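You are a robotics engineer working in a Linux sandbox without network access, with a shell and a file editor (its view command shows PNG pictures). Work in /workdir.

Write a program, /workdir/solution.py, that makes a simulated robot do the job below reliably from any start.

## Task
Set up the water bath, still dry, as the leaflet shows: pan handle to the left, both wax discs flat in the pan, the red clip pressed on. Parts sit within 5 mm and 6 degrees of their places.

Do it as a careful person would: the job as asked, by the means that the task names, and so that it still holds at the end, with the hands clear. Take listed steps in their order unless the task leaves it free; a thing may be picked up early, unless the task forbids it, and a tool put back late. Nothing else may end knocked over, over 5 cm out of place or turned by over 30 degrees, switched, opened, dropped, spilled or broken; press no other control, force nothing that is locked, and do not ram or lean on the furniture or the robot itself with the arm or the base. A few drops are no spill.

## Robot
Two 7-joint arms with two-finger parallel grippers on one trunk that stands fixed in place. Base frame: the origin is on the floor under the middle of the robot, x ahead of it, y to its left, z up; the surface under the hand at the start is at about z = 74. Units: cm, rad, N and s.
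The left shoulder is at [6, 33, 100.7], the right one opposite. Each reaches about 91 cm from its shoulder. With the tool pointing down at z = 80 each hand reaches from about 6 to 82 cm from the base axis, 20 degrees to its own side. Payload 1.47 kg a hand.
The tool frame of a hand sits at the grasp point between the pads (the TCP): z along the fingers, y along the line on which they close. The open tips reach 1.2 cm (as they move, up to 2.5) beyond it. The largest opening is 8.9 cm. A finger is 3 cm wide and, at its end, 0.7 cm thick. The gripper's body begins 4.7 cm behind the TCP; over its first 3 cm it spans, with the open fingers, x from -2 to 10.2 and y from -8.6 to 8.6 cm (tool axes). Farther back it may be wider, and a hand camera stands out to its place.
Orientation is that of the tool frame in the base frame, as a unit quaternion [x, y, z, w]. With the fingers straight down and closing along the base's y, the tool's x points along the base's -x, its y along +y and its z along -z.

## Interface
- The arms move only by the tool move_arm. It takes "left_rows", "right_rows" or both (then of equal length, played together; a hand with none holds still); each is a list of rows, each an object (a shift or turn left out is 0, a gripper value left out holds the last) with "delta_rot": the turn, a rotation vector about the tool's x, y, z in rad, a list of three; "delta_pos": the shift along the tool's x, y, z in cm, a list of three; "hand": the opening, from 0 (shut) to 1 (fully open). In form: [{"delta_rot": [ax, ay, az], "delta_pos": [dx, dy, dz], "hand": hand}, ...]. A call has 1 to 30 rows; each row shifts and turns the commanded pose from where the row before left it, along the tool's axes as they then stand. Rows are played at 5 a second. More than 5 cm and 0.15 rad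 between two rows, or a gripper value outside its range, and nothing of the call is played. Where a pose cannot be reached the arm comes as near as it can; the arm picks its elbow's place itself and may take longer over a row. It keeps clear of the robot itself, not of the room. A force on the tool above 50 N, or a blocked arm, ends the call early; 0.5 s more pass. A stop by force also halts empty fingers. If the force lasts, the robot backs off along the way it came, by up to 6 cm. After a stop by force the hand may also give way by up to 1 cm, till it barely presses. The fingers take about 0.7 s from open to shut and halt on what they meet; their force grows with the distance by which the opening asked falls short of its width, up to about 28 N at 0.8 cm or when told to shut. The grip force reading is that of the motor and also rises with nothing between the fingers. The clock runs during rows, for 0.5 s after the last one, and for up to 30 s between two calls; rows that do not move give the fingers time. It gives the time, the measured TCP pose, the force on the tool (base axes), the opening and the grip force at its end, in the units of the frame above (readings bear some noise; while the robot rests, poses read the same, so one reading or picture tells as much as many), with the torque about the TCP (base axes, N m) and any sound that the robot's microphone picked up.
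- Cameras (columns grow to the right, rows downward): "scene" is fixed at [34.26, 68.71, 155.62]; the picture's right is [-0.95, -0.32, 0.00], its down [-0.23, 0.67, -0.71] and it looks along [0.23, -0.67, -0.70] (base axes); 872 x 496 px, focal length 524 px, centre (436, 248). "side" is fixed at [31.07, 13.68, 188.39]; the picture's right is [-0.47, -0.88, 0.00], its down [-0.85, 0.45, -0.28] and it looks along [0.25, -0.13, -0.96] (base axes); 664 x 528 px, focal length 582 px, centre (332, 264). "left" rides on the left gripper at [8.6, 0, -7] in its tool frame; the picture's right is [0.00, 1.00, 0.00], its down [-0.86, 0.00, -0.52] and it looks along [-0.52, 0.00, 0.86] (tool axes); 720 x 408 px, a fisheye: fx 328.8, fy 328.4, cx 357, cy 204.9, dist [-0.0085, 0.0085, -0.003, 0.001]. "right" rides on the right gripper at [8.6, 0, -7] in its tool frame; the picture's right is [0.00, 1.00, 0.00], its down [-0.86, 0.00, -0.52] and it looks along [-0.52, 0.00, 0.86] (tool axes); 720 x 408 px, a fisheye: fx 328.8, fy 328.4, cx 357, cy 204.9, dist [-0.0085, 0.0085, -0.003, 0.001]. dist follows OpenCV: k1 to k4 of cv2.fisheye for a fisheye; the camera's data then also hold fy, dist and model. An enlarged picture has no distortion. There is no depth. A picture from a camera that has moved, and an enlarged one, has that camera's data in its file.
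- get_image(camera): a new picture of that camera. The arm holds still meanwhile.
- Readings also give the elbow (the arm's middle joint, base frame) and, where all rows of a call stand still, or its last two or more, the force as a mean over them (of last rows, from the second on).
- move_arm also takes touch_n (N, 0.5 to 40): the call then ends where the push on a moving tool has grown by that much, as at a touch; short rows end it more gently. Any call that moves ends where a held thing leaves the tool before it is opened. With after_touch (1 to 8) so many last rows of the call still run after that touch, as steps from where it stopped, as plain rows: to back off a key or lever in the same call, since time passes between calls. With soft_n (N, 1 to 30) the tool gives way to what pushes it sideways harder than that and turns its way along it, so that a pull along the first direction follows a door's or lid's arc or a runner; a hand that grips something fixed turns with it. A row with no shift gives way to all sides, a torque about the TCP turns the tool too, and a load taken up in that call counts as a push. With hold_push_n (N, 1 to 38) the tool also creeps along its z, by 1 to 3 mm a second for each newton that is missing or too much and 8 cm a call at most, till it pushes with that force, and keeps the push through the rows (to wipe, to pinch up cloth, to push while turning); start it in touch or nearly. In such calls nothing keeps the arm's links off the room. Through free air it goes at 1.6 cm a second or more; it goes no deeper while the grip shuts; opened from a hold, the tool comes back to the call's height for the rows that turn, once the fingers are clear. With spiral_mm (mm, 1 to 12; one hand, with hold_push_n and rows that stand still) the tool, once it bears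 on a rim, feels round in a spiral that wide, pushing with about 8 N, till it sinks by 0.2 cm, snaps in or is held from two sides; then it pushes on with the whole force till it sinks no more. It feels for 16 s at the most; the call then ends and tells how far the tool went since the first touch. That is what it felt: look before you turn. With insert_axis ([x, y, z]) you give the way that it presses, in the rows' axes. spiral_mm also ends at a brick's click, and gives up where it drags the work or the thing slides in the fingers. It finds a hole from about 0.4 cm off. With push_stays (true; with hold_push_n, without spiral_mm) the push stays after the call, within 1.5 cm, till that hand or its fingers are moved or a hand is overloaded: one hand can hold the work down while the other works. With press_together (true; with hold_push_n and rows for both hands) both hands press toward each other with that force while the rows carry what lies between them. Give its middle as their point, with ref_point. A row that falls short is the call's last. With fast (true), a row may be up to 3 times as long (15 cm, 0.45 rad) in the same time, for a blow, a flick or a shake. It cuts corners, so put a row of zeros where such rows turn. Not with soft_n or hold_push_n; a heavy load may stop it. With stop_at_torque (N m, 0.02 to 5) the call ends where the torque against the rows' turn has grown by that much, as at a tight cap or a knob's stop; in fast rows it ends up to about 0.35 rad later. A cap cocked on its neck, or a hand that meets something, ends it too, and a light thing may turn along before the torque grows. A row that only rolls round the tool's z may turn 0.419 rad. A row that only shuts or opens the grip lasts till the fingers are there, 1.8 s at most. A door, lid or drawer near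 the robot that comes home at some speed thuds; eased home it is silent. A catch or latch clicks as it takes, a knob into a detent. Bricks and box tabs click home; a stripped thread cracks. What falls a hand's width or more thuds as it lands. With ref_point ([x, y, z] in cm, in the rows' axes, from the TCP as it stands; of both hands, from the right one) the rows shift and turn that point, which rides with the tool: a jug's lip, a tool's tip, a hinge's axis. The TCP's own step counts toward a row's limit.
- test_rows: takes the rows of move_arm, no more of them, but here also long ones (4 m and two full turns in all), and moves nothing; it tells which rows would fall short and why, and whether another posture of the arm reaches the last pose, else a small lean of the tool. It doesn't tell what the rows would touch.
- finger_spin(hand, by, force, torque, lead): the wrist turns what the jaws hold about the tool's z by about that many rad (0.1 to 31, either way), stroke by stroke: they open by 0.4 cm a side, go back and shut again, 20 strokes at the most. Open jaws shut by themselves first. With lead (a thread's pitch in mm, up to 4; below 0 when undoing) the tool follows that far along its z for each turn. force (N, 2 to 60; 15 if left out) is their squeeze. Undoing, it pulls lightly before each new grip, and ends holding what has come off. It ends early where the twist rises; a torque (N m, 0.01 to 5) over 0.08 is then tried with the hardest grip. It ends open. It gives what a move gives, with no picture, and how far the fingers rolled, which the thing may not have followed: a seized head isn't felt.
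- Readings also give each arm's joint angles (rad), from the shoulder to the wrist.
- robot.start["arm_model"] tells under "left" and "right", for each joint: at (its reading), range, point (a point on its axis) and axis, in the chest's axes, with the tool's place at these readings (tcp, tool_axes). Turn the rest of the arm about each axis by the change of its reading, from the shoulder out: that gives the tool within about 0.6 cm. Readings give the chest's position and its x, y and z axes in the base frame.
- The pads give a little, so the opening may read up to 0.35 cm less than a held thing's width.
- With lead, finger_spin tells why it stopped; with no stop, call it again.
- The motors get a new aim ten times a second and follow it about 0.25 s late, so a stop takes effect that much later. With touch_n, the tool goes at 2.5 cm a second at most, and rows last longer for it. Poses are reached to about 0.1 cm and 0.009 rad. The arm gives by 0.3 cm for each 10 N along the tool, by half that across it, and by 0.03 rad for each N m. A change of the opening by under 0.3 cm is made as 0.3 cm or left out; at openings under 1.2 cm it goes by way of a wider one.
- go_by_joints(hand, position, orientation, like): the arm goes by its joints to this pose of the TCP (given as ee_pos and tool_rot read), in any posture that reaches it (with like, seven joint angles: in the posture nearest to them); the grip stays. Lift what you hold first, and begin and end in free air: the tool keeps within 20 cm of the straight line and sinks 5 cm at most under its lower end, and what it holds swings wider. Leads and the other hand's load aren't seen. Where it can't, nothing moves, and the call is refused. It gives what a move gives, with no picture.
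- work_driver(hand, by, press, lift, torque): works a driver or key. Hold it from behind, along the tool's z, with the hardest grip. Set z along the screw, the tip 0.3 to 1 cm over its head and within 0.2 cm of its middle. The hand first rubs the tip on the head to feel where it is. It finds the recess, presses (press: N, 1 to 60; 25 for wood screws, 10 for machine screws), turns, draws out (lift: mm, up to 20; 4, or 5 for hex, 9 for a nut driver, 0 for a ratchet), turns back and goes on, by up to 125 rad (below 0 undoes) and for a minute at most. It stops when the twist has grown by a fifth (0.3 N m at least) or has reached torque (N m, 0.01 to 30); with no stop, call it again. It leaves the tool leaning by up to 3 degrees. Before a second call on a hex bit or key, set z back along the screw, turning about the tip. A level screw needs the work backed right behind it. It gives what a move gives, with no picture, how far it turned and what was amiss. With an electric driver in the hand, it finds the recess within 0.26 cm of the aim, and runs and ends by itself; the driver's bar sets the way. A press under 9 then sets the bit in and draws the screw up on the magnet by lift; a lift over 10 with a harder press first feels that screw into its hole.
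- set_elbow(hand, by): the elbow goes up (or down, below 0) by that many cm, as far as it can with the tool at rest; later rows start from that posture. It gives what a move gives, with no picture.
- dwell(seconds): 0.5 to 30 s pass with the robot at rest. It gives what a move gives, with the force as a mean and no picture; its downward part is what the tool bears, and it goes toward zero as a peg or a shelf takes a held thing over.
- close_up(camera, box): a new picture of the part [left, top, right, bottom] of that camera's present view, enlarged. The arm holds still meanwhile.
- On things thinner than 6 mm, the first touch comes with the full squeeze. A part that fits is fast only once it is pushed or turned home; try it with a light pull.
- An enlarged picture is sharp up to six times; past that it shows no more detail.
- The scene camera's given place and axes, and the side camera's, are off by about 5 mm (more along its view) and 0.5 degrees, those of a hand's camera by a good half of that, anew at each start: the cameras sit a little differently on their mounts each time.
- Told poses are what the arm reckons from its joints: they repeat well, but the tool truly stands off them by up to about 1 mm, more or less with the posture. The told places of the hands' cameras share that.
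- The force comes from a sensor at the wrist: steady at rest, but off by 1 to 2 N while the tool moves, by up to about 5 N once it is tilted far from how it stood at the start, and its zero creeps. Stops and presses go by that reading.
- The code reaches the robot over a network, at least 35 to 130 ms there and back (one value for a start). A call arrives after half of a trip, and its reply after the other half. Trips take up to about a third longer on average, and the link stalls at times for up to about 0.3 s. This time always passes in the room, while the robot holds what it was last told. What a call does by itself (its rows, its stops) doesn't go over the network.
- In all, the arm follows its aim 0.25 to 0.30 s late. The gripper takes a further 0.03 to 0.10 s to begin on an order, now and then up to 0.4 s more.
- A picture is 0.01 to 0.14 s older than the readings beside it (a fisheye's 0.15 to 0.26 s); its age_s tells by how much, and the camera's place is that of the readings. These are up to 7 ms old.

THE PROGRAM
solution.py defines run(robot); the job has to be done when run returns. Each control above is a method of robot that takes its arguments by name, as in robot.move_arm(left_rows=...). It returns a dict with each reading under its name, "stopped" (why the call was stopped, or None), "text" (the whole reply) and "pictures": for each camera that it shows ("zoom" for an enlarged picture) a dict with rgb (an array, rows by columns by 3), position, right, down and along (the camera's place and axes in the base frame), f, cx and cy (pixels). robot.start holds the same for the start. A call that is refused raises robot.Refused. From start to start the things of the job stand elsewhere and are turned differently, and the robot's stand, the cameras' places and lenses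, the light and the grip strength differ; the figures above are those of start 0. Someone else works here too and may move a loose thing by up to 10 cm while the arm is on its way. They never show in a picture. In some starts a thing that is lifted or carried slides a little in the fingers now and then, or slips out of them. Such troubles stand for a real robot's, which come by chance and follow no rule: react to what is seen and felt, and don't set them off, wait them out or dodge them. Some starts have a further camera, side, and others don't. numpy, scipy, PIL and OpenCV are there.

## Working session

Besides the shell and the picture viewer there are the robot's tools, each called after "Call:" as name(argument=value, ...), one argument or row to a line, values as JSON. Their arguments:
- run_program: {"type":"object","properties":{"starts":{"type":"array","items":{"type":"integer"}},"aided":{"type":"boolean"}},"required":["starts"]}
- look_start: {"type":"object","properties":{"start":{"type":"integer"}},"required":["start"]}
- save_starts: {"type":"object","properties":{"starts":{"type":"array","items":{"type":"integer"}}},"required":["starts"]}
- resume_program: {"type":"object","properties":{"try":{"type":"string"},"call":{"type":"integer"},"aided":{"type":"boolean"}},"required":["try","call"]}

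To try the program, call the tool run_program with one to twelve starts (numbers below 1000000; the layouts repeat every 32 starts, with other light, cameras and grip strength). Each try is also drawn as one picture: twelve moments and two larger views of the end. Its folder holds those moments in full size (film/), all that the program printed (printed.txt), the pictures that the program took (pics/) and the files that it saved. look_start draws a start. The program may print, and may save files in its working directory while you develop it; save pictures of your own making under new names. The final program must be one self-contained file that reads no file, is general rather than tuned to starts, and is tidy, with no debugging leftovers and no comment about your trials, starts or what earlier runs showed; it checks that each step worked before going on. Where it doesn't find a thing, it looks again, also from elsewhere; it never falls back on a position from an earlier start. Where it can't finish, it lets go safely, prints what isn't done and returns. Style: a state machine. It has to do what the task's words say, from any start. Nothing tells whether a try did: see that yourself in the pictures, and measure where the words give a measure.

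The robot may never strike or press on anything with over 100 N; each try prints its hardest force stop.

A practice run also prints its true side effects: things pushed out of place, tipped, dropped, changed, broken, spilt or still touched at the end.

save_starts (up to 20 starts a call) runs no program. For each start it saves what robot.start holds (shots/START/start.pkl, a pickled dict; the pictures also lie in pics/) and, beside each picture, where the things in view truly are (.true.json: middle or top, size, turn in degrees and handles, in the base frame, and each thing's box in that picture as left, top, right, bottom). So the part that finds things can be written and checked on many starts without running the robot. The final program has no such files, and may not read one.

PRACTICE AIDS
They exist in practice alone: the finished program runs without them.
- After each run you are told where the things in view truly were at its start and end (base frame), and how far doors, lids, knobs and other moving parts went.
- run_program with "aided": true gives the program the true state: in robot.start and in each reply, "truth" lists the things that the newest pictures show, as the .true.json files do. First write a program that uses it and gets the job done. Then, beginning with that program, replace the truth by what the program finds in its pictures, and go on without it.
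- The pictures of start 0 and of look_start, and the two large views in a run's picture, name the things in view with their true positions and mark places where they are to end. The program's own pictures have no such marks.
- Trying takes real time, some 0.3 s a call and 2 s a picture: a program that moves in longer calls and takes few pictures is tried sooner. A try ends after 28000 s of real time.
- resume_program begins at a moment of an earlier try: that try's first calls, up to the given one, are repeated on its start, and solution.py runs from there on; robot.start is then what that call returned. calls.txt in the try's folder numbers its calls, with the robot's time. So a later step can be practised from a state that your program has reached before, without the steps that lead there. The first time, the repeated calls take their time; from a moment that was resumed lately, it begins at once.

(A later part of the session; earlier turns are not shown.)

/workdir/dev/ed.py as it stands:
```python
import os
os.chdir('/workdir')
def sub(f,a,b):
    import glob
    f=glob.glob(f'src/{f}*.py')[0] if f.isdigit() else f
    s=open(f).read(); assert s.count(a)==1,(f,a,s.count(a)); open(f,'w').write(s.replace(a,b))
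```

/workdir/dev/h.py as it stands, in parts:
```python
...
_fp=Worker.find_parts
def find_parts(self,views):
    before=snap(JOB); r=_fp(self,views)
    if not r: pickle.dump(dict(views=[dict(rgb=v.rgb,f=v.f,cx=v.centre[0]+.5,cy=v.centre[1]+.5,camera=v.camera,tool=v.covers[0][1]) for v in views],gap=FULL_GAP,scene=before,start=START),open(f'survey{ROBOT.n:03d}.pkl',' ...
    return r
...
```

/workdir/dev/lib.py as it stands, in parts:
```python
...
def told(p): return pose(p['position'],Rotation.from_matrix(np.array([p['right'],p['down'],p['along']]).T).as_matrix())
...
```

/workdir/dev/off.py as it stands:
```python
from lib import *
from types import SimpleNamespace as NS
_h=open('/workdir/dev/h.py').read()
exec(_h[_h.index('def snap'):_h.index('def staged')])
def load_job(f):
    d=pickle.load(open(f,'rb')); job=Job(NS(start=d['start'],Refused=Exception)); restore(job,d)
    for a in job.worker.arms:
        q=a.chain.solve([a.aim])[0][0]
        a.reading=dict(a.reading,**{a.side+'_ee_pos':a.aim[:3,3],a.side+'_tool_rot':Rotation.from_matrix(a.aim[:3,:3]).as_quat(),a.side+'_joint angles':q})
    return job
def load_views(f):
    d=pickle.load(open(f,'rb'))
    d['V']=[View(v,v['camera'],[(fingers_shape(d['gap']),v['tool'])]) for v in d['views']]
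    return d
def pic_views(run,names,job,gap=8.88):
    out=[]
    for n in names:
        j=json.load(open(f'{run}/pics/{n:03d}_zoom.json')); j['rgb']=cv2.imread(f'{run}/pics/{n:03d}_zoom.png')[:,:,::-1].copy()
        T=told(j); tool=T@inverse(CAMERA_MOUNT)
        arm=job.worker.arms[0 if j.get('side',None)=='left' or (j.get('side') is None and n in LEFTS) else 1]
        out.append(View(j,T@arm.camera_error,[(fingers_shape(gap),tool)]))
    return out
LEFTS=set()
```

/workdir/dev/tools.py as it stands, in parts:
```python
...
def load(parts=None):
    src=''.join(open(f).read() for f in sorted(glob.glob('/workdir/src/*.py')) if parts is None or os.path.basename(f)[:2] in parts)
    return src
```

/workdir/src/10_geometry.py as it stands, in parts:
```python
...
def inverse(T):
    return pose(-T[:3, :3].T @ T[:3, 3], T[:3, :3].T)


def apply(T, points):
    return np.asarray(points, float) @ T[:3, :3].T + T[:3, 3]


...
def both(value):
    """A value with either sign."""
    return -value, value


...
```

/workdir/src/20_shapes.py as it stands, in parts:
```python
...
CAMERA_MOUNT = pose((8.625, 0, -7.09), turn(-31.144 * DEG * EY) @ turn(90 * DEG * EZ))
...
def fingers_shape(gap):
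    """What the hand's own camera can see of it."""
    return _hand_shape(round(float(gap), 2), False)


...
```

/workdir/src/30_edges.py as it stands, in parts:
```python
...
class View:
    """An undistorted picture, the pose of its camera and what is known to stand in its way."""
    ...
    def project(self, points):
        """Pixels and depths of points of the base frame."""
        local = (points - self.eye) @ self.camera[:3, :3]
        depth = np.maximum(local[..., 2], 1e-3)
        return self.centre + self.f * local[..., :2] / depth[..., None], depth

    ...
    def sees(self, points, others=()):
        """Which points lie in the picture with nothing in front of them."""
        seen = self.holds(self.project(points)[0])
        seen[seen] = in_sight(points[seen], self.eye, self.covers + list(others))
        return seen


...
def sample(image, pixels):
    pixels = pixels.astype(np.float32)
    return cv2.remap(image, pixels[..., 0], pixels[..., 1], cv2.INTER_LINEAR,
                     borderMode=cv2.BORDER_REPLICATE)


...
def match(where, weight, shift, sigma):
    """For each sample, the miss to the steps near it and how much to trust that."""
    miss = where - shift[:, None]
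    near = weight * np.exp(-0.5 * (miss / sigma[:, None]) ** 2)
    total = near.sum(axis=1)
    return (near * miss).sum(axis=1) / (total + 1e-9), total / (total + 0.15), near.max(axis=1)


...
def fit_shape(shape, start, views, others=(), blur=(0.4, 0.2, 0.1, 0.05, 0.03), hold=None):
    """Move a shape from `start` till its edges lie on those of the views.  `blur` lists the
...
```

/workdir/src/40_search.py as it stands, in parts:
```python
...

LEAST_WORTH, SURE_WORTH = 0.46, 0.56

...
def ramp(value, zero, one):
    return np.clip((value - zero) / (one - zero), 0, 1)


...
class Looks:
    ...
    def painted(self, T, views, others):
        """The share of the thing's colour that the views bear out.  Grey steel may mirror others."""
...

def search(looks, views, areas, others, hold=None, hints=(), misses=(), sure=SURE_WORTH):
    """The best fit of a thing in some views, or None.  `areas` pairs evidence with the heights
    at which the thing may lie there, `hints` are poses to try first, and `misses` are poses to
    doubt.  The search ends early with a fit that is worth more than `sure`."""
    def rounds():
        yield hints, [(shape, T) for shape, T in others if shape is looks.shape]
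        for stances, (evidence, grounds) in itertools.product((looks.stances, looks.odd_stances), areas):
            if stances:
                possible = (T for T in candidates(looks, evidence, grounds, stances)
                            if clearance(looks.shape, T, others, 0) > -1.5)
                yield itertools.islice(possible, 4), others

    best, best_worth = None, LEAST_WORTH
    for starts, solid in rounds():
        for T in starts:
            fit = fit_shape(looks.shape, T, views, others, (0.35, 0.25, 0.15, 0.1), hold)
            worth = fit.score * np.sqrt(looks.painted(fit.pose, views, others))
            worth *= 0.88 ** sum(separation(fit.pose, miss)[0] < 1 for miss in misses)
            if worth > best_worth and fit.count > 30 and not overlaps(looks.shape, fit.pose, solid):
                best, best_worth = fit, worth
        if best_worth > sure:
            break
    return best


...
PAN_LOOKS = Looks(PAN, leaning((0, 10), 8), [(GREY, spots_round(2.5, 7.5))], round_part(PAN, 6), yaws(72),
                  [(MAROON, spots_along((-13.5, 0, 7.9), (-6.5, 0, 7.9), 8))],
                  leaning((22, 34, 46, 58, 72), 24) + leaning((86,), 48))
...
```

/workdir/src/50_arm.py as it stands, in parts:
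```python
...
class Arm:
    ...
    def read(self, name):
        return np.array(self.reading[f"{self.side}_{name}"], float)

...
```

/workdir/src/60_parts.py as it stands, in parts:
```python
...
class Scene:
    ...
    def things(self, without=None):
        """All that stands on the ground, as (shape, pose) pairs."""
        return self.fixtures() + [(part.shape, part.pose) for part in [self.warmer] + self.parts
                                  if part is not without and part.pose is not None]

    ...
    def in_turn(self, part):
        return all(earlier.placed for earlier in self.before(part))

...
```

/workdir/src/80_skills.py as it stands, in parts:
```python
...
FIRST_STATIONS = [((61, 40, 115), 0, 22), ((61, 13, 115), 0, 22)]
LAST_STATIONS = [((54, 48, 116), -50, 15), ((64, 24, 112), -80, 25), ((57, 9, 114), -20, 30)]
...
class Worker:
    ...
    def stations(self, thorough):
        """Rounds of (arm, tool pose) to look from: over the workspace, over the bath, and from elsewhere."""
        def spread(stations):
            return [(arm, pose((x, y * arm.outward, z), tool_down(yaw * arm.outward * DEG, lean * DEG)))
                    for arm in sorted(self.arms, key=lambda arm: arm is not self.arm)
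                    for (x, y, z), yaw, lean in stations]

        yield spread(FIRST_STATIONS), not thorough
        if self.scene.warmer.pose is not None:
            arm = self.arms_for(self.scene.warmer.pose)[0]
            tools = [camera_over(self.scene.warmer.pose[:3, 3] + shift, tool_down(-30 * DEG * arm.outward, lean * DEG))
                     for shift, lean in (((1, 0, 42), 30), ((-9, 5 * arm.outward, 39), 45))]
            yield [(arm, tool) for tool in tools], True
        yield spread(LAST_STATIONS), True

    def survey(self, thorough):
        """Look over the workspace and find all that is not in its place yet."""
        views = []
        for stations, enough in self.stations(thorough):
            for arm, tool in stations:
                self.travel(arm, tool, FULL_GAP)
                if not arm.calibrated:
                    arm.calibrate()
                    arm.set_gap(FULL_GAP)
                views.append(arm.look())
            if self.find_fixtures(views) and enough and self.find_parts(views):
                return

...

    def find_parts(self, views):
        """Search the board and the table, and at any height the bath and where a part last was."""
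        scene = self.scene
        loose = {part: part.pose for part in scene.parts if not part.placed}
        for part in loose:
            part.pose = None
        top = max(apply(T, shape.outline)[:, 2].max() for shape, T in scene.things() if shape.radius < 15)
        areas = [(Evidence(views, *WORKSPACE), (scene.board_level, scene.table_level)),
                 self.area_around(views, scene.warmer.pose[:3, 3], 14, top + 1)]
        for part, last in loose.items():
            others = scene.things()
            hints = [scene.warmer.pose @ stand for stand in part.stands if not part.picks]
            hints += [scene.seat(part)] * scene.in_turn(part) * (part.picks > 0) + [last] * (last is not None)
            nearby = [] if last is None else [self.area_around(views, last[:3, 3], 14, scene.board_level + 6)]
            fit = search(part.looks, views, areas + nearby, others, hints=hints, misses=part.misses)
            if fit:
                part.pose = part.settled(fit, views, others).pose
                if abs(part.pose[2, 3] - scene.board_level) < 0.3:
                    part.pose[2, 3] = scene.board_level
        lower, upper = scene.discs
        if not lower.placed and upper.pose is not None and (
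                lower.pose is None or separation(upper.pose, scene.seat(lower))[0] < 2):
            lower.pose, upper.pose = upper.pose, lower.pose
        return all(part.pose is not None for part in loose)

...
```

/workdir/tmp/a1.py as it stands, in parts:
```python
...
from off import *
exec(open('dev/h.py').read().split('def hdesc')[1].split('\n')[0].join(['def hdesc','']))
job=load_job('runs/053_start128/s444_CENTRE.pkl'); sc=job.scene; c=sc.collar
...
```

```bash
cd /workdir; cat > dev/colstat.py <<'E'
import sys,glob,re; sys.path.insert(0,'/workdir/dev')
from off import *
def first_survey(R):
    f=sorted(glob.glob(R+'/s0*_REVIEW.pkl'))
    if not f or not os.path.exists(R+'/s000_START.pkl'): return None
    job=load_job(f[0]); V=[]
    for j in sorted(glob.glob(R+'/pics/0[0-3]*_zoom.json')):
        p=json.load(open(j))
        if abs(p['position'][2]-124.8)<0.6 and p['f']<450:
            p['rgb']=cv2.imread(j[:-4]+'png')[:,:,::-1].copy(); T=told(p); arm=job.worker.arms[0 if p['position'][1]>0 else 1]
            v=View(p,T@arm.camera_error,[(fingers_shape(8.88),T@inverse(CAMERA_MOUNT))]); v.side=arm.side; V.append(v)
    return job,V[:4]
def col(V,pts,others):
    c=[sample(v.smooth,v.project(pts)[0][None])[0,v.sees(pts,others)] for v in V]
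    c=np.vstack(c); return np.median(c,0)+2 if len(c) else np.full(3,np.nan)
if __name__=='__main__':
  seen=set()
  for R in sorted(glob.glob('runs/0[45]*_start*')):
    s=int(R.split('start')[1])
    if s in seen: continue
    try: r=first_survey(R)
    except Exception as e: continue
    if not r or len(r[1])<4: continue
    seen.add(s); job,V=r; sc=job.scene; W=sc.warmer.pose
    out=[]
    for p in [sc.warmer]+sc.parts[:5]+sc.parts[6:]:
        out.append(np.nan if p.pose is None else p.looks.painted(p.pose,V,sc.things(p)))
    rat=lambda c:f'{c[1]/c[0]:.2f},{c[2]/c[1]:.2f}'
    h=col(V,apply(sc.pan.pose,PAN_LOOKS.spun_paint[0][1]),sc.things(sc.pan)) if sc.pan.pose is not None else np.full(3,np.nan)
    body=apply(W,[(x,y,4.92) for x in both(6) for y in both(6)])
    tab=apply(W,[(x,-19,-1.3) for x in range(-30,31,5)]); brd=apply(W,[(x,y,0) for x in range(-30,31,10) for y in (-12,0,12)])
    print(s,np.round(out,2),'handle',rat(h),int(h[0]),'white',rat(col(V[:2],body,[])),rat(col(V[2:],body,[])),'table',rat(col(V,tab,sc.things())),int(col(V,tab,sc.things())[0]),'board',rat(col(V,brd,sc.things())),flush=True)
E
python3 dev/colstat.py 2>&1 | tail -100
```

```text
13 [1.   1.   1.   1.   0.98 1.   1.   0.77] handle 0.70,1.01 78 white 0.99,1.03 0.99,1.04 table 0.78,0.83 141 board 0.84,0.30
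15 [1.   1.   1.   1.   0.98 1.   1.   0.83] handle 0.69,0.92 79 white 1.00,0.98 0.97,0.98 table 0.76,0.73 151 board 0.83,0.30
16 [1.   1.   1.   1.   0.96 1.   1.   0.76] handle 0.71,0.99 96 white 1.00,1.02 0.98,1.01 table 0.79,0.79 141 board 0.84,0.29
18 [1.   1.   1.   1.   1.   1.   1.   0.79] handle 0.64,0.88 101 white 1.05,1.00 0.94,0.94 table 0.77,0.71 160 board 0.84,0.28
19 [1.   1.   1.   1.   0.99 1.   1.   0.83] handle 0.65,0.92 103 white 0.99,1.00 0.99,1.01 table 0.78,0.79 152 board 0.84,0.30
37 [1.   1.   1.   1.   1.   1.   0.99 0.75] handle 0.64,0.90 104 white 0.97,0.96 0.96,0.97 table 0.77,0.73 167 board 0.81,0.28
41 [1.   1.   1.   1.   1.   1.   1.   0.76] handle 0.69,0.93 93 white 0.95,0.96 0.97,0.99 table 0.77,0.76 159 board 0.80,0.29
44 [1.   1.   1.   1.   1.   1.   1.   0.91] handle 0.65,0.97 89 white 0.95,1.01 0.98,1.03 table 0.76,0.76 134 board 0.82,0.29
50 [1.   1.   1.   1.   1.   1.   1.   0.77] handle 0.60,0.90 78 white 0.99,0.99 0.90,0.97 table 0.73,0.73 134 board 0.79,0.28
52 [1.   1.   1.   1.   1.   1.   1.   0.88] handle 0.68,0.95 77 white 1.02,1.03 0.96,0.98 table 0.81,0.78 123 board 0.84,0.31
9 [1.   1.   1.   1.   0.92 1.   1.   0.77] handle 0.72,0.92 85 white 0.97,0.97 0.99,0.96 table 0.78,0.73 144 board 0.84,0.27
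64 [1.   1.   1.   1.   1.   1.   1.   0.82] handle 0.64,0.95 82 white 0.96,1.01 0.97,1.03 table 0.77,0.80 133 board 0.83,0.32
65 [1.   1.   1.   1.   1.   1.   1.   0.83] handle 0.64,0.91 93 white 0.95,0.98 1.02,0.99 table 0.76,0.76 143 board 0.83,0.28
66 [1.   1.   1.   1.   0.94 1.   0.99 0.81] handle 0.73,0.95 87 white 1.01,1.01 1.01,1.02 table 0.81,0.77 139 board 0.86,0.29
67 [1.   1.   1.   1.   0.96 1.   1.   0.85] handle 0.70,0.97 86 white 0.95,0.98 0.99,1.00 table 0.76,0.77 135 board 0.81,0.29
70 [1.  1.  1.  1.  1.  1.  1.  0.7] handle 0.64,0.90 70 white 0.92,0.94 0.95,0.98 table 0.73,0.72 127 board 0.77,0.26
71 [1.  1.  1.  1.  1.  1.  1.  0.7] handle 0.63,0.83 105 white 0.99,0.96 0.94,0.91 table 0.75,0.69 166 board 0.79,0.28
72 [1.   1.   1.   1.   1.   1.   1.   0.84] handle 0.61,0.90 81 white 0.93,0.98 0.94,0.96 table 0.74,0.72 122 board 0.77,0.27
74 [1.   1.   1.   1.   1.   1.   1.   0.82] handle 0.61,0.92 52 white 1.01,1.06 1.00,1.04 table 0.79,0.80 126 board 0.84,0.33
78 [1.  1.  1.  1.  1.  1.  1.  0.7] handle 0.66,0.90 97 white 1.01,0.99 0.96,0.96 table 0.77,0.74 156 board 0.83,0.29
100 [1.   1.   1.   1.   1.   1.   1.   0.93] handle 0.63,0.92 85 white 0.99,1.03 0.94,0.99 table 0.74,0.78 137 board 0.82,0.30
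101 [1.   1.   1.   1.   1.   1.   1.   0.76] handle 0.61,0.89 85 white 0.94,0.98 0.92,0.95 table 0.72,0.74 143 board 0.78,0.28
102 [1.   1.   1.   1.   0.76 1.   1.   0.85] handle 0.69,0.96 79 white 0.98,0.98 1.04,0.99 table 0.78,0.75 137 board 0.84,0.27
103 [1.   1.   1.   1.   1.   1.   1.   0.74] handle 0.63,0.92 99 white 0.99,1.00 0.94,0.97 table 0.74,0.78 138 board 0.84,0.30
81 [1.   1.   1.   1.   0.96 1.   1.   0.83] handle 0.60,0.80 65 white 0.98,0.98 0.97,0.98 table 0.77,0.75 140 board 0.82,0.29
82 [1.   1.   1.   1.   1.   1.   0.99 0.86] handle 0.69,0.93 102 white 1.03,1.02 0.99,0.98 table 0.82,0.77 161 board 0.86,0.30
83 [1.   1.   1.   1.   0.98 1.   1.   0.81] handle 0.70,0.99 75 white 0.96,1.00 1.01,1.04 table 0.76,0.78 132 board 0.84,0.31
84 [1.   1.   1.   1.   1.   1.   1.   0.76] handle 0.63,0.90 81 white 0.90,0.95 0.91,0.94 table 0.71,0.71 147 board 0.75,0.26
96 [1.   1.   1.   1.   1.   1.   1.   0.82] handle 0.65,0.89 83 white 0.99,0.97 0.97,0.98 table 0.76,0.74 140 board 0.83,0.28
97 [1.   1.   1.   1.   1.   1.   1.   0.85] handle 0.65,0.92 102 white 0.98,1.00 1.01,1.01 table 0.79,0.76 148 board 0.84,0.30
98 [1.   1.   1.   1.   0.92 1.   0.99 0.83] handle 0.72,0.89 66 white 0.93,0.94 1.02,0.98 table 0.77,0.72 117 board 0.82,0.25
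99 [1.   1.   1.   1.   1.   1.   1.   0.85] handle 0.69,0.93 94 white 0.96,0.98 0.97,0.98 table 0.77,0.74 140 board 0.81,0.29
104 [1.   1.   1.   1.   1.   1.   1.   0.81] handle 0.61,0.86 106 white 0.93,0.95 0.93,0.94 table 0.72,0.74 161 board 0.78,0.27
105 [1.   1.   1.   1.   1.   1.   0.99 0.77] handle 0.69,0.89 84 white 0.97,0.97 0.95,0.94 table 0.77,0.73 149 board 0.81,0.28
106 [1.   1.   1.   1.   1.   1.   1.   0.73] handle 0.68,0.89 54 white 0.97,0.97 1.00,0.96 table 0.77,0.73 128 board 0.83,0.27
107 [1.   1.   1.   1.   1.   1.   1.   0.89] handle 0.65,0.89 107 white 0.98,0.99 0.93,0.95 table 0.76,0.74 153 board 0.80,0.28
108 [1.   1.   1.   1.   1.   1.   1.   0.88] handle 0.65,0.90 87 white 0.95,0.97 0.96,0.97 table 0.77,0.73 138 board 0.80,0.28
109 [1.   1.   1.   1.   1.   1.   1.   0.77] handle 0.68,0.93 81 white 1.01,1.03 0.95,0.97 table 0.77,0.78 146 board 0.82,0.30
110 [1.   1.   1.   1.   1.   1.   1.   0.69] handle 0.67,0.94 83 white 0.99,1.02 0.95,0.98 table 0.75,0.76 136 board 0.82,0.30
111 [1.   1.   1.   1.   1.   1.   1.   0.86] handle 0.68,0.92 73 white 1.01,0.99 0.96,0.98 table 0.79,0.74 135 board 0.83,0.28
112 [1.   1.   1.   1.   0.91 1.   1.   0.77] handle 0.71,0.94 104 white 0.99,0.97 0.98,0.97 table 0.79,0.76 153 board 0.84,0.30
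128 [1.  1.  1.  1.  1.  1.  1.  0.8] handle 0.64,0.90 87 white 1.01,0.99 0.98,0.98 table 0.79,0.75 130 board 0.85,0.28
129 [1.   1.   1.   1.   1.   1.   1.   0.81] handle 0.63,0.93 81 white 0.94,0.97 0.96,1.01 table 0.74,0.76 130 board 0.79,0.28
130 [1.   1.   1.   1.   0.9  1.   1.   0.88] handle 0.67,1.00 88 white 1.01,1.06 1.01,1.05 table 0.81,0.82 131 board 0.85,0.31
131 [1.   1.   1.   1.   1.   1.   1.   0.82] handle 0.64,0.90 94 white 0.95,0.98 0.91,0.95 table 0.73,0.73 146 board 0.78,0.27
132 [1.   0.99 1.   1.   1.   1.   1.   0.74] handle 0.61,0.87 85 white 0.91,0.91 0.94,0.96 table 0.75,0.70 137 board 0.77,0.26
133 [1.   1.   1.   1.   1.   1.   1.   0.71] handle 0.64,0.88 96 white 0.95,0.97 0.93,0.96 table 0.74,0.74 156 board 0.78,0.28
134 [1.   1.   1.   1.   0.96 1.   1.   0.89] handle 0.71,0.98 87 white 0.99,1.00 0.99,1.00 table 0.78,0.76 151 board 0.83,0.28
135 [1.   1.   1.   1.   1.   1.   1.   0.72] handle 0.62,0.85 96 white 0.95,0.96 0.95,0.94 table 0.74,0.71 137 board 0.81,0.26
136 [1.   1.   1.   1.   1.   1.   1.   0.89] handle 0.68,0.95 98 white 1.00,0.99 1.00,1.01 table 0.80,0.76 150 board 0.84,0.31
137 [1.   1.   1.   1.   1.   1.   1.   0.71] handle 0.67,0.87 77 white 0.94,0.94 0.93,0.91 table 0.74,0.71 131 board 0.79,0.25
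138 [1.   1.   1.   1.   0.98 1.   1.   0.77] handle 0.60,0.84 57 white 1.02,1.03 0.97,0.97 table 0.80,0.74 144 board 0.84,0.32
139 [1.   1.   1.   1.   1.   1.   1.   0.89] handle 0.70,0.94 85 white 0.95,0.96 1.00,0.98 table 0.77,0.76 141 board 0.83,0.30
140 [1.   1.   1.   1.   1.   1.   1.   0.87] handle 0.67,0.91 92 white 0.98,0.99 0.95,0.97 table 0.75,0.73 155 board 0.81,0.29
141 [1.   1.   1.   1.   1.   1.   1.   0.69] handle 0.64,0.89 79 white 0.93,0.96 0.93,0.94 table 0.73,0.73 129 board 0.77,0.26
142 [0.99 1.   1.   1.   1.   1.   1.   0.67] handle 0.60,0.87 108 white 0.96,0.98 0.90,0.94 table 0.74,0.71 173 board 0.78,0.29
143 [1.   1.   1.   1.   0.95 1.   1.   0.86] handle 0.71,0.93 78 white 1.00,0.98 1.01,0.99 table 0.79,0.74 160 board 0.84,0.28
144 [1.   1.   1.   1.   1.   1.   1.   0.75] handle 0.69,0.93 113 white 0.99,0.99 0.95,0.96 table 0.77,0.76 150 board 0.82,0.29
145 [1.   1.   1.   1.   0.89 1.   1.   0.66] handle 0.58,0.77 77 white 0.91,0.96 0.97,0.97 table 0.76,0.74 143 board 0.78,0.27
146 [0.94 0.87 0.96 1.   1.   1.   1.   0.75] handle 0.65,0.90 94 white 0.87,0.91 0.96,0.96 table 0.72,0.71 169 board 0.78,0.27
147 [1.   1.   1.   1.   1.   1.   1.   0.81] handle 0.67,0.93 85 white 1.01,1.00 0.96,0.97 table 0.77,0.75 138 board 0.83,0.29
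148 [1.   1.   1.   1.   0.98 1.   1.   0.82] handle 0.69,0.97 88 white 0.97,1.01 0.98,1.01 table 0.77,0.76 153 board 0.82,0.30
160 [1.   1.   1.   1.   1.   1.   1.   0.84] handle 0.68,0.92 104 white 0.94,0.96 1.00,0.99 table 0.78,0.74 176 board 0.83,0.28
161 [1.   1.   1.   1.   1.   1.   1.   0.83] handle 0.66,0.98 101 white 1.00,1.04 0.99,1.02 table 0.79,0.79 161 board 0.84,0.33
162 [1.   1.   1.   1.   0.93 1.   0.97 0.8 ] handle 0.73,0.93 81 white 1.00,1.00 1.01,0.99 table 0.79,0.75 132 board 0.85,0.29
163 [1.   1.   1.   1.   1.   1.   1.   0.77] handle 0.63,0.89 93 white 0.94,0.94 0.90,0.94 table 0.73,0.70 145 board 0.78,0.27
164 [1.  1.  1.  1.  1.  1.  1.  0.9] handle 0.68,0.95 73 white 0.96,0.99 0.98,1.00 table 0.78,0.77 128 board 0.81,0.29
165 [1.   1.   1.   1.   1.   1.   1.   0.72] handle 0.61,0.86 118 white 0.93,0.96 0.97,0.93 table 0.73,0.71 189 board 0.77,0.27
166 [1.   1.   1.   1.   0.97 1.   1.   0.72] handle 0.67,0.89 73 white 0.97,0.94 0.96,0.95 table 0.75,0.72 130 board 0.80,0.25
167 [1.   1.   1.   1.   1.   1.   1.   0.75] handle 0.65,0.90 85 white 0.99,0.98 0.97,0.96 table 0.76,0.72 137 board 0.82,0.28
168 [1.   1.   1.   1.   1.   1.   1.   0.89] handle 0.66,0.93 89 white 1.03,1.03 1.00,1.00 table 0.80,0.79 140 board 0.86,0.29
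169 [1.   1.   1.   1.   1.   1.   1.   0.77] handle 0.68,0.93 78 white 0.96,1.00 0.96,0.98 table 0.76,0.74 142 board 0.80,0.29
170 [1.   1.   1.   1.   0.98 1.   1.   0.61] handle 0.63,0.81 66 white 0.93,0.93 0.96,0.94 table 0.75,0.72 147 board 0.80,0.26
171 [1.   1.   1.   1.   1.   1.   1.   0.92] handle 0.64,0.88 75 white 1.01,0.98 0.95,0.95 table 0.74,0.73 122 board 0.81,0.29
172 [1.   1.   1.   1.   1.   1.   1.   0.87] handle 0.65,0.92 86 white 1.00,0.97 0.97,0.97 table 0.78,0.71 137 board 0.82,0.29
173 [1.   1.   1.   1.   0.96 1.   0.98 0.77] handle 0.69,0.91 96 white 1.02,0.98 0.99,0.97 table 0.79,0.75 154 board 0.85,0.31
174 [1.   1.   1.   1.   0.99 1.   1.   0.68] handle 0.71,0.92 74 white 0.94,0.95 1.01,0.99 table 0.77,0.75 134 board 0.82,0.29
175 [0.99 0.97 1.   1.   1.   1.   1.   0.76] handle 0.64,0.88 99 white 0.89,0.92 0.94,0.95 table 0.72,0.72 174 board 0.76,0.27
176 [1.   1.   1.   1.   1.   1.   1.   0.79] handle 0.69,0.98 82 white 1.00,1.01 0.95,1.00 table 0.76,0.76 130 board 0.84,0.30
Traceback (most recent call last):
  File "/workdir/dev/colstat.py", line 32, in <module>
    print(s,np.round(out,2),'handle',rat(h),int(h[0]),'white',rat(col(V[:2],body,[])),rat(col(V[2:],body,[])),'table',rat(col(V,tab,sc.things())),int(col(V,tab,sc.things())[0]),'board',rat(col(V,brd,sc.things())),flush=True)
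                                            ~~~^^^^^^
ValueError: cannot convert float NaN to integer
```

```bash
cd /workdir; python3 - <<'E'
import sys; sys.path.insert(0,'dev')
from ed import sub
sub('40','''            ramp(g / r, 0.82, 0.72) * ramp(b / g, 0.7, 0.8), grey, 1 - grey]''','''            ramp(g / r, 0.86, 0.76) * ramp(b / g - g / r, 0.05, 0.14), grey, 1 - grey]''')
E
cat > dev/worth.py <<'E'
import sys,glob,re; sys.path.insert(0,'/workdir/dev')
from colstat import *
seen=set(); A=[]; S=[]; P=[]
for R in sorted(glob.glob('runs/0[45]*_start*'),reverse=True):
    s=int(R.split('start')[1])
    if s in seen: continue
    try: r=first_survey(R)
    except Exception as e: continue
    if not r or len(r[1])<4: continue
    seen.add(s); job,V=r; sc=job.scene
    if s==177: sc.pan.pose=load_job(R+'/s417_PLAN.pkl').scene.pan.pose
    row=[];pr=[]
    for p in [sc.warmer]+sc.parts:
        if p.pose is None: row.append(np.nan); pr.append(np.nan); continue
        o=sc.things(p); f=fit_shape(p.shape,p.pose,V,o,(0.15,0.1)); pr.append(p.looks.painted(f.pose,V,o)); row.append(f.score*np.sqrt(pr[-1]))
    A.append(row); S.append(s); P.append(pr)
A,P,S=np.array(A),np.array(P),np.array(S)
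for k,p in enumerate([sc.warmer]+sc.parts):
    i=np.argsort(A[:,k])[:6]; print(p.name,'nan',S[np.isnan(A[:,k])],'median',np.nanmedian(A[:,k]).round(2),'low',list(zip(S[i].tolist(),A[i,k].round(2).tolist(),P[i,k].round(2).tolist())),'min paint',np.nanmin(P[:,k]).round(2))
E
python3 dev/worth.py; python3 dev/pan177.py | grep score
```

```text
warmer nan [] median 0.84 low [(15, 0.66, 1.0), (105, 0.67, 1.0), (162, 0.68, 1.0), (175, 0.71, 0.99), (177, 0.71, 1.0), (110, 0.73, 1.0)] min paint 0.95
pot nan [] median 0.83 low [(105, 0.69, 1.0), (166, 0.73, 1.0), (128, 0.74, 1.0), (111, 0.74, 1.0), (146, 0.74, 0.87), (139, 0.74, 1.0)] min paint 0.87
trivet nan [] median 0.75 low [(15, 0.59, 1.0), (105, 0.59, 1.0), (9, 0.63, 1.0), (175, 0.65, 1.0), (128, 0.66, 1.0), (169, 0.66, 1.0)] min paint 0.96
collar nan [] median 0.79 low [(141, 0.59, 1.0), (177, 0.64, 1.0), (105, 0.68, 1.0), (162, 0.71, 1.0), (134, 0.71, 1.0), (81, 0.72, 1.0)] min paint 1.0
pan nan [] median 0.74 low [(162, 0.62, 1.0), (105, 0.63, 1.0), (111, 0.63, 1.0), (131, 0.63, 1.0), (141, 0.64, 1.0), (99, 0.64, 1.0)] min paint 0.97
lower wax disc nan [] median 0.75 low [(15, 0.62, 1.0), (105, 0.65, 1.0), (162, 0.66, 1.0), (175, 0.67, 1.0), (81, 0.68, 1.0), (174, 0.68, 1.0)] min paint 1.0
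upper wax disc nan [] median 0.72 low [(105, 0.6, 1.0), (162, 0.61, 1.0), (15, 0.62, 1.0), (109, 0.64, 1.0), (142, 0.64, 1.0), (177, 0.65, 1.0)] min paint 1.0
clip nan [] median 0.7 low [(15, 0.53, 1.0), (162, 0.56, 0.95), (175, 0.58, 1.0), (111, 0.59, 1.0), (105, 0.6, 0.99), (141, 0.6, 1.0)] min paint 0.95
thermometer nan [] median 0.68 low [(141, 0.51, 0.7), (110, 0.54, 0.68), (177, 0.54, 0.7), (105, 0.55, 0.77), (174, 0.59, 0.73), (142, 0.6, 0.67)] min paint 0.67
029 4 score 0.7290060616714129 [ nan 0.61 0.73 0.74] 1017 paint 0.9964483112096787 (np.float64(0.049725457694889834), np.float64(0.006589172931966149)) overlap False
055 12 score 0.7319084211371011 [ nan 0.47 0.72 0.77  nan  nan 0.78 0.75 0.66  nan  nan 0.45] 2289 paint 0.9928738415241242 (np.float64(0.06111044881232784), np.float64(0.006680713795840772)) overlap False
301 12 score 0.7237903985898062 [0.72 0.73  nan 0.6   nan 0.84  nan  nan 0.59 0.75 0.75 0.63] 2317 paint 0.9866648077964782 (np.float64(0.13615752611682394), np.float64(0.009515852199994887)) overlap False
```

```bash
cd /workdir; python3 - <<'E'
import sys; sys.path.insert(0,'dev')
from ed import sub
sub('40','''LEAST_WORTH, SURE_WORTH = 0.46, 0.56''','''DOUBTFUL_WORTH, LEAST_WORTH, SURE_WORTH = 0.35, 0.46, 0.56''')
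sub('40','''hints=(), misses=(), sure=SURE_WORTH):''','''hints=(), misses=(), least=LEAST_WORTH, sure=SURE_WORTH):''')
sub('40','''    doubt.  The search ends early with a fit that is worth more than `sure`."""''','''    doubt.  A fit must be worth more than `least`, and one worth more than `sure` ends the search."""''')
sub('40','''    best, best_worth = None, LEAST_WORTH''','''    best, best_worth = None, least''')
sub('80','''        """Rounds of (arm, tool pose) to look from: over the workspace, over the bath, and from elsewhere."""''','''        """Rounds of (arm, tool pose) to look from: over the workspace, over the bath, and from elsewhere.
        With each comes the worth that a find must then have, or None if it is too early to search."""''')
sub('80','''yield spread(FIRST_STATIONS), not thorough''','''yield spread(FIRST_STATIONS), None if thorough else LEAST_WORTH''')
sub('80','''for tool in tools], True''','''for tool in tools], LEAST_WORTH''')
sub('80','''yield spread(LAST_STATIONS), True''','''yield spread(LAST_STATIONS), DOUBTFUL_WORTH''')
sub('80','''for stations, enough in''','''for stations, least in''')
sub('80','''and enough and self.find_parts(views):''','''and least and self.find_parts(views, least):''')
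sub('80','''    def find_parts(self, views):
        """Search the board and the table, and at any height the bath and where a part last was."""''','''    def find_parts(self, views, least):
        """Search the board and the table, and at any height the bath and where a part last was.
        A doubtful find is only taken for the next part, which is then looked at from close by."""''')
sub('80','''others, hints=hints, misses=part.misses)''','''others, hints=hints, misses=part.misses,
                         least=least if scene.in_turn(part) else LEAST_WORTH)''')
h=open('dev/h.py').read()
h=h.replace("def find_parts(self,views):","def find_parts(self,views,least):").replace("r=_fp(self,views)","r=_fp(self,views,least)")
open('dev/h.py','w').write(h)
E
grep -n "find_parts" dev/*.py; sed -n '/CHECK collar/,$p' runs/058_start168/dev.txt | grep -v "^#.*\(CHOOSE\|PLAN\)" | cut -c1-170 | grep -v "clip\|therm" | head -90; grep -m1 "inspect warmer" runs/058_start168/dev.txt
```

```text
dev/h.py:73:_fp=Worker.find_parts
dev/h.py:74:def find_parts(self,views,least):
dev/h.py:78:Worker.find_parts=find_parts
#241 t495 w881 cpu78 CHECK collar
  #249 inspect collar 0.86 [0.83 0.88] 535 d [-0.17 -0.06  0.02 -0.   -0.    0.07] at [ 69.09 -25.52  75.31] tilt 0.0 hd 89.9
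  plan True 0.0 r w3.49 g5.1 c0.0 sl0 at[ 64.03 -22.59  77.95] cam60 -> r w3.49 g4.2 c0.0 sl0 at[58.11  5.99 88.96] cam60
#249 t516 w908 cpu80 PICK collar
  #253 glance collar 0.83 [0.83] 238 d [-0.01 -0.01  0.    0.   -0.   -0.17] at [ 69.09 -25.53  75.31] tilt 0.0 hd 89.8
  #260 measure_grip collar 0.83 [0.83] 207 d [ 0.08 -0.    0.   -0.    0.18  0.3 ] at [ 69.09 -25.59  79.85] tilt 0.2 hd 89.8
#260 t535 w947 cpu80 CARRY collar
  #263 measure_grip collar 0.78 [0.78] 207 d [ 0.01  0.02 -0.03  0.15 -0.05  0.16] at [63.14  3.02 88.86] tilt 0.4 hd 90.0
#266 t543 w962 cpu81 PLACE collar
  #269 measure_grip collar 0.83 [0.83] 207 d [-0.   -0.01  0.03 -0.15  0.02 -0.07] at [63.24  3.15 87.2 ] tilt 0.4 hd 89.9
   #270 move_arm stop: stopped in row 11 (right hand): touch [] [-0.3 -0.1  0. ]
#273 t555 w984 cpu82 CHECK collar
  #280 inspect collar 0.86 [0.87 0.85] 551 d [0.12 0.11 0.12 0.08 0.03 0.28] at [63.32  3.13 86.43] tilt 0.0 hd 90.2
  err [-0.09  0.16  0.12] [0.18 0.41]
#280 t563 w996 cpu83 CHECK pan
  #286 inspect pan 0.8 [0.82 0.79] 1075 d [-0.15 -0.04  0.   -0.   -0.   -0.23] at [ 52.6  -27.03  75.29] tilt 0.0 hd -90.0
  plan True 0.6 r w0.6 g2.2 c0.5 sl4 at[ 50.49 -30.67  83.51] cam-30 -> r w0.6 g1.3 c0.1 sl4 at[61.13 -0.58 91.36] cam-30
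#286 t574 w1018 cpu86 PICK pan
  #289 glance pan 0.74 [0.74] 512 d [-0.01  0.04  0.   -0.   -0.    0.01] at [ 52.59 -26.98  75.29] tilt 0.0 hd -90.0
  #296 measure_grip pan 0.79 [0.79] 421 d [ 0.18 -0.09  0.06  0.06 -0.05 -2.11] at [ 52.32 -27.61  82.73] tilt 0.1 hd -92.0
#296 t591 w1047 cpu87 CARRY pan
  #299 measure_grip pan 0.82 [0.82] 423 d [-0.    0.01  0.    0.11  0.04  0.01] at [63.53  3.09 89.49] tilt 0.3 hd -90.2
  #301 glance collar 0.76 [0.76] 145 d [-0.01 -0.04 -0.    0.   -0.    0.  ] at [63.31  3.09 86.43] tilt 0.0 hd 90.2
#302 t600 w1065 cpu88 PLACE pan
  #306 measure_grip pan 0.82 [0.82] 407 d [-0.01 -0.   -0.53  0.14  0.07  0.07] at [63.26  3.07 83.55] tilt 0.1 hd -90.1
   #307 move_arm stop: stopped in row 7 (right hand): touch [] [-0.3  0.4  0.1]
#310 t618 w1108 cpu89 CHECK pan
  #317 inspect pan 0.72 [0.74 0.7 ] 989 d [ 0.16  0.03  0.2  -0.02 -0.09  0.24] at [63.45  3.07 83.34] tilt 0.0 hd -89.3
  err [-0.01  0.22  0.2 ] [0.22 0.58]
#317 t631 w1130 cpu90 ADJUST pan
  #321 glance pan 0.82 [0.82] 486 d [-0.08 -0.   -0.25 -0.   -0.   -0.  ] at [63.37  3.06 83.08] tilt 0.0 hd -89.3
#326 t653 w1161 cpu92 PLACE pan
  #329 measure_grip pan 0.82 [0.82] 400 d [ 0.1  -0.09  0.04  0.17  0.32 -1.1 ] at [63.16  2.98 84.02] tilt 0.5 hd -91.2
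   #330 move_arm stop: stopped in row 13 (left hand): touch [] [-0.2 -0.3  0.3]
#333 t663 w1186 cpu93 REVIEW pan
  #339 inspect collar 0.81 [0.83 0.79] 312 d [-0.03 -0.02 -0.08 -0.   -0.   -0.16] at [63.28  3.07 86.35] tilt 0.0 hd 90.0
  #346 inspect pan 0.81 [0.82 0.79] 1041 d [ 0.16 -0.02 -0.02 -0.32  0.03  0.01] at [63.39  3.04 83.12] tilt 0.0 hd -89.7
#346 t689 w1223 cpu95 CHECK lower wax disc
  #353 inspect lower wax disc 0.79 [0.73 0.85] 254 d [-0.1  -0.02  0.02 -0.    0.   -0.  ] at [70.19 18.98 75.31] tilt 0.0 hd 135.0
  plan True 0.4 l w5.18 g6.8 c0.0 sl0 at[70.19 18.98 77.9 ] cam45 -> l w5.18 g5.9 c0.3 sl0 at[63.26  3.03 93.41] cam30
#353 t703 w1247 cpu98 PICK lower wax disc
  #356 glance lower wax disc 0.87 [0.87] 127 d [-0.04 -0.03 -0.    0.   -0.    0.  ] at [70.15 18.95 75.31] tilt 0.0 hd 135.0
  #363 measure_grip lower wax disc 0.82 [0.82] 115 d [ 0.17 -0.01 -0.   -0.25 -0.29 -0.  ] at [70.14 18.93 82.78] tilt 0.2 hd 135.2
#363 t722 w1275 cpu99 CARRY lower wax disc
  #366 measure_grip lower wax disc 0.77 [0.77] 115 d [ 0.   -0.   -0.    0.01 -0.01 -0.  ] at [63.35  3.01 93.8 ] tilt 0.2 hd 120.4
  #368 glance pan 0.87 [0.87] 349 d [-0.03 -0.02 -0.   -0.   -0.   -0.  ] at [63.35  3.02 83.12] tilt 0.0 hd -89.7
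#369 t730 w1295 cpu100 PLACE lower wax disc
#372 t738 w1310 cpu100 CHECK lower wax disc
  #378 inspect lower wax disc 0.93 [0.9  0.95] 246 d [ 0.14 -0.01 -0.02  0.04  0.01  0.  ] at [63.41  3.   83.45] tilt 0.0 hd 120.3
  err [ 0.02  0.17 -0.02] [0.17 0.  ]
#378 t748 w1331 cpu101 CHECK upper wax disc
  #384 inspect upper wax disc 0.78 [0.77 0.8 ] 253 d [-0.12 -0.02  0.03 -0.    0.   -0.  ] at [56.49 18.09 75.31] tilt 0.0 hd -0.0
  plan True 0.4 l w5.18 g6.8 c0.1 sl4 at[56.49 18.21 78.  ] cam90 -> l w5.18 g5.9 c0.3 sl4 at[63.27  3.12 93.5 ] cam75
#384 t762 w1352 cpu104 PICK upper wax disc
  #387 glance upper wax disc 0.9 [0.9] 127 d [ 0.01 -0.04 -0.    0.   -0.    0.  ] at [56.5  18.06 75.31] tilt 0.0 hd -0.0
  #395 measure_grip upper wax disc 0.79 [0.79] 111 d [ 0.19  0.01 -0.01  0.13  0.12 -0.01] at [56.51 19.18 93.26] tilt 0.2 hd -0.1
#395 t788 w1395 cpu104 CARRY upper wax disc
  #398 measure_grip upper wax disc 0.74 [0.74] 111 d [ 0.   -0.   -0.    0.08 -0.   -0.01] at [63.35  3.04 94.33] tilt 0.2 hd -14.7
  #400 glance pan 0.84 [0.84] 323 d [ 0. -0. -0.  0. -0. -0.] at [63.36  3.02 83.12] tilt 0.0 hd -89.7
#401 t795 w1409 cpu105 PLACE upper wax disc
#404 t803 w1420 cpu105 CHECK upper wax disc
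  #412 inspect upper wax disc 0.79 [0.75 0.83] 230 d [0.68 0.15 0.06 0.08 0.05 0.  ] at [63.93  3.06 85.13] tilt 0.0 hd -14.7
  err [-0.04  0.69  0.06] [0.69 0.  ]
#412 t817 w1442 cpu107 NUDGE upper wax disc
   #415 move_arm stop: stopped in row 8 (left hand): touch [] [0.  0.  1.3]
#419 t834 w1478 cpu107 CHECK upper wax disc
  #425 inspect upper wax disc 0.82 [0.8  0.84] 238 d [-0.11 -0.02 -0.01  0.    0.    0.  ] at [63.34  2.97 85.12] tilt 0.0 hd -14.7
  err [0.05 0.1  0.05] [0.11 0.  ]
#425 t841 w1492 cpu109 NUDGE upper wax disc
#425 t841 w1492 cpu109 NUDGE upper wax disc
  plan True 0.2 r w2.36 g4.0 c0.0 sl10 at[ 58.32 -17.74  78.62] cam91 -> r w2.36 g3.1 c0.0 sl10 at[63.38 -1.4  95.03] cam90
  #449 glance pan 0.76 [0.76] 415 d [ 0.04  0.    0.   -0.   -0.    0.  ] at [63.4   3.02 83.12] tilt 0.0 hd -89.7
  #458 watch pan 0.84 [0.83 0.85] 524 d [ 0.    0.02  0.05 -0.   -0.   -0.09] 
   #460 move_arm stop: stopped in row 28 (right hand): touch [] [-0.2  0.8 -0.1]
  err [0.02 0.05 0.15] [0.06 0.14]
   #473 move_arm stop: stopped in row 7 (right hand): touch [] [-0.5  0.2  0.6]
   #482 move_arm stop:  ['heard: snap'] [-2.1 -1.9 24.3]
  #494 inspect collar 0.86 [0.85 0.86] 332 d [ 0.06  0.06  0.07 -0.    0.    0.31] at [63.34  3.13 86.42] tilt 0.0 hd 90.3
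  #501 inspect pan 0.69 [0.67 0.72] 852 d [0.06 0.01 0.15 0.   0.   0.12] at [63.47  3.04 83.31] tilt 0.0 hd -89.7
  #507 inspect upper wax disc 0.84 [0.85 0.83] 231 d [ 0.1   0.02  0.14  0.   -0.   -0.  ] at [63.45  2.99 85.25] tilt 0.0 hd -14.7
  plan True 2.5 r w3.78 g5.4 c1.0 sl36 at[51.35 -6.23 78.69] cam-46 -> r w3.78 g4.5 c0.9 sl55 at[63.86 -1.23 95.92] cam-75
   #551 move_arm stop: stopped in row 6 (right hand): touch [] [ 0.4  0.9 -0.9]
  err [0.05 0.08 0.03] [0.1  1.36]
  #567 inspect collar 0.83 [0.81 0.84] 325 d [-0.   -0.01  0.03 -0.   -0.    0.02] at [63.34  3.13 86.46] tilt 0.0 hd 90.3
  #574 inspect pan 0.8 [0.81 0.79] 826 d [ 0.01 -0.02 -0.07 -0.    0.    0.13] at [63.47  3.02 83.24] tilt 0.0 hd -89.5
  #580 inspect upper wax disc 0.8 [0.79 0.8 ] 237 d [ 0.02 -0.01 -0.04  0.    0.    0.  ] at [63.47  2.98 85.21] tilt 0.0 hd -14.7
  * FINAL pot:0.08/0.4 tri:0.14/0.5 col:0.19/0.6 pan:0.24/0.3 low:0.22/0.0 upp:0.17/0.0 cli:0.00/0.0 the:0.03/1.3
end #590 t1128 w1980
  #37 inspect warmer 0.74 [0.76 0.71] 404 d [-0.07  0.05 -0.09  0.   -0.   -0.12] at [63.13  3.02 75.29] tilt 0.0 hd -90.0
```

```bash
cd /workdir; cat > dev/resid.py <<'E'
import glob,re,numpy as np
np.set_printoptions(precision=2,suppress=True,linewidth=170)
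runs={}
for d in sorted(glob.glob('runs/05[4-9]_start*')):
    L=open(d+'/dev.txt').read().split('\n'); wait=None; out=[]; arm=None
    for l in L:
        m=re.match(r'#(\d+) .* PLACE (pot|trivet|collar|pan)',l)
        if m: wait=m[2]
        if l.startswith('  plan'): arm=l.split()[3]
        if '!!' in l: wait=None
        m=re.match(r'  #\d+ inspect (\w+) .* d \[([^\]]*)\]',l)
        if m and m[1]==wait:
            out.append((wait,arm,np.array(m[2].split(),float)[:2])); wait=None
    runs[d]=out
for p in 'pot trivet collar pan'.split():
    M=np.array([v for o in runs.values() for n,a,v in o if n==p]); print(p,len(M),M.mean(0),M.std(0))
for gain in (0,0.3,0.4,0.5,0.7):
  for b0 in (0,0.07):
    E={}
    for o in runs.values():
        b=np.array([b0,0.])
        for n,a,v in o:
            E.setdefault(n,[]).append(v-b); b=b+gain*(np.clip(v,-.25,.25)-b)
    print(gain,b0,{n:round(float(np.sqrt(np.mean(np.square(e).sum(1)))),3) for n,e in E.items()})
E
python3 dev/resid.py
```

```text
pot 36 [ 0.03 -0.02] [0.05 0.06]
trivet 36 [0.03 0.  ] [0.04 0.06]
collar 36 [0.04 0.03] [0.07 0.07]
pan 41 [ 0.02 -0.  ] [0.06 0.06]
0 0 {'pan': 0.091, 'pot': 0.082, 'trivet': 0.08, 'collar': 0.109}
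0 0.07 {'pan': 0.099, 'pot': 0.09, 'trivet': 0.083, 'collar': 0.106}
0.3 0 {'pan': 0.067, 'pot': 0.082, 'trivet': 0.065, 'collar': 0.092}
0.3 0.07 {'pan': 0.073, 'pot': 0.09, 'trivet': 0.066, 'collar': 0.089}
0.4 0 {'pan': 0.067, 'pot': 0.082, 'trivet': 0.062, 'collar': 0.089}
0.4 0.07 {'pan': 0.072, 'pot': 0.09, 'trivet': 0.062, 'collar': 0.087}
0.5 0 {'pan': 0.069, 'pot': 0.082, 'trivet': 0.059, 'collar': 0.088}
0.5 0.07 {'pan': 0.074, 'pot': 0.09, 'trivet': 0.059, 'collar': 0.087}
0.7 0 {'pan': 0.077, 'pot': 0.082, 'trivet': 0.058, 'collar': 0.089}
0.7 0.07 {'pan': 0.08, 'pot': 0.09, 'trivet': 0.057, 'collar': 0.088}
```

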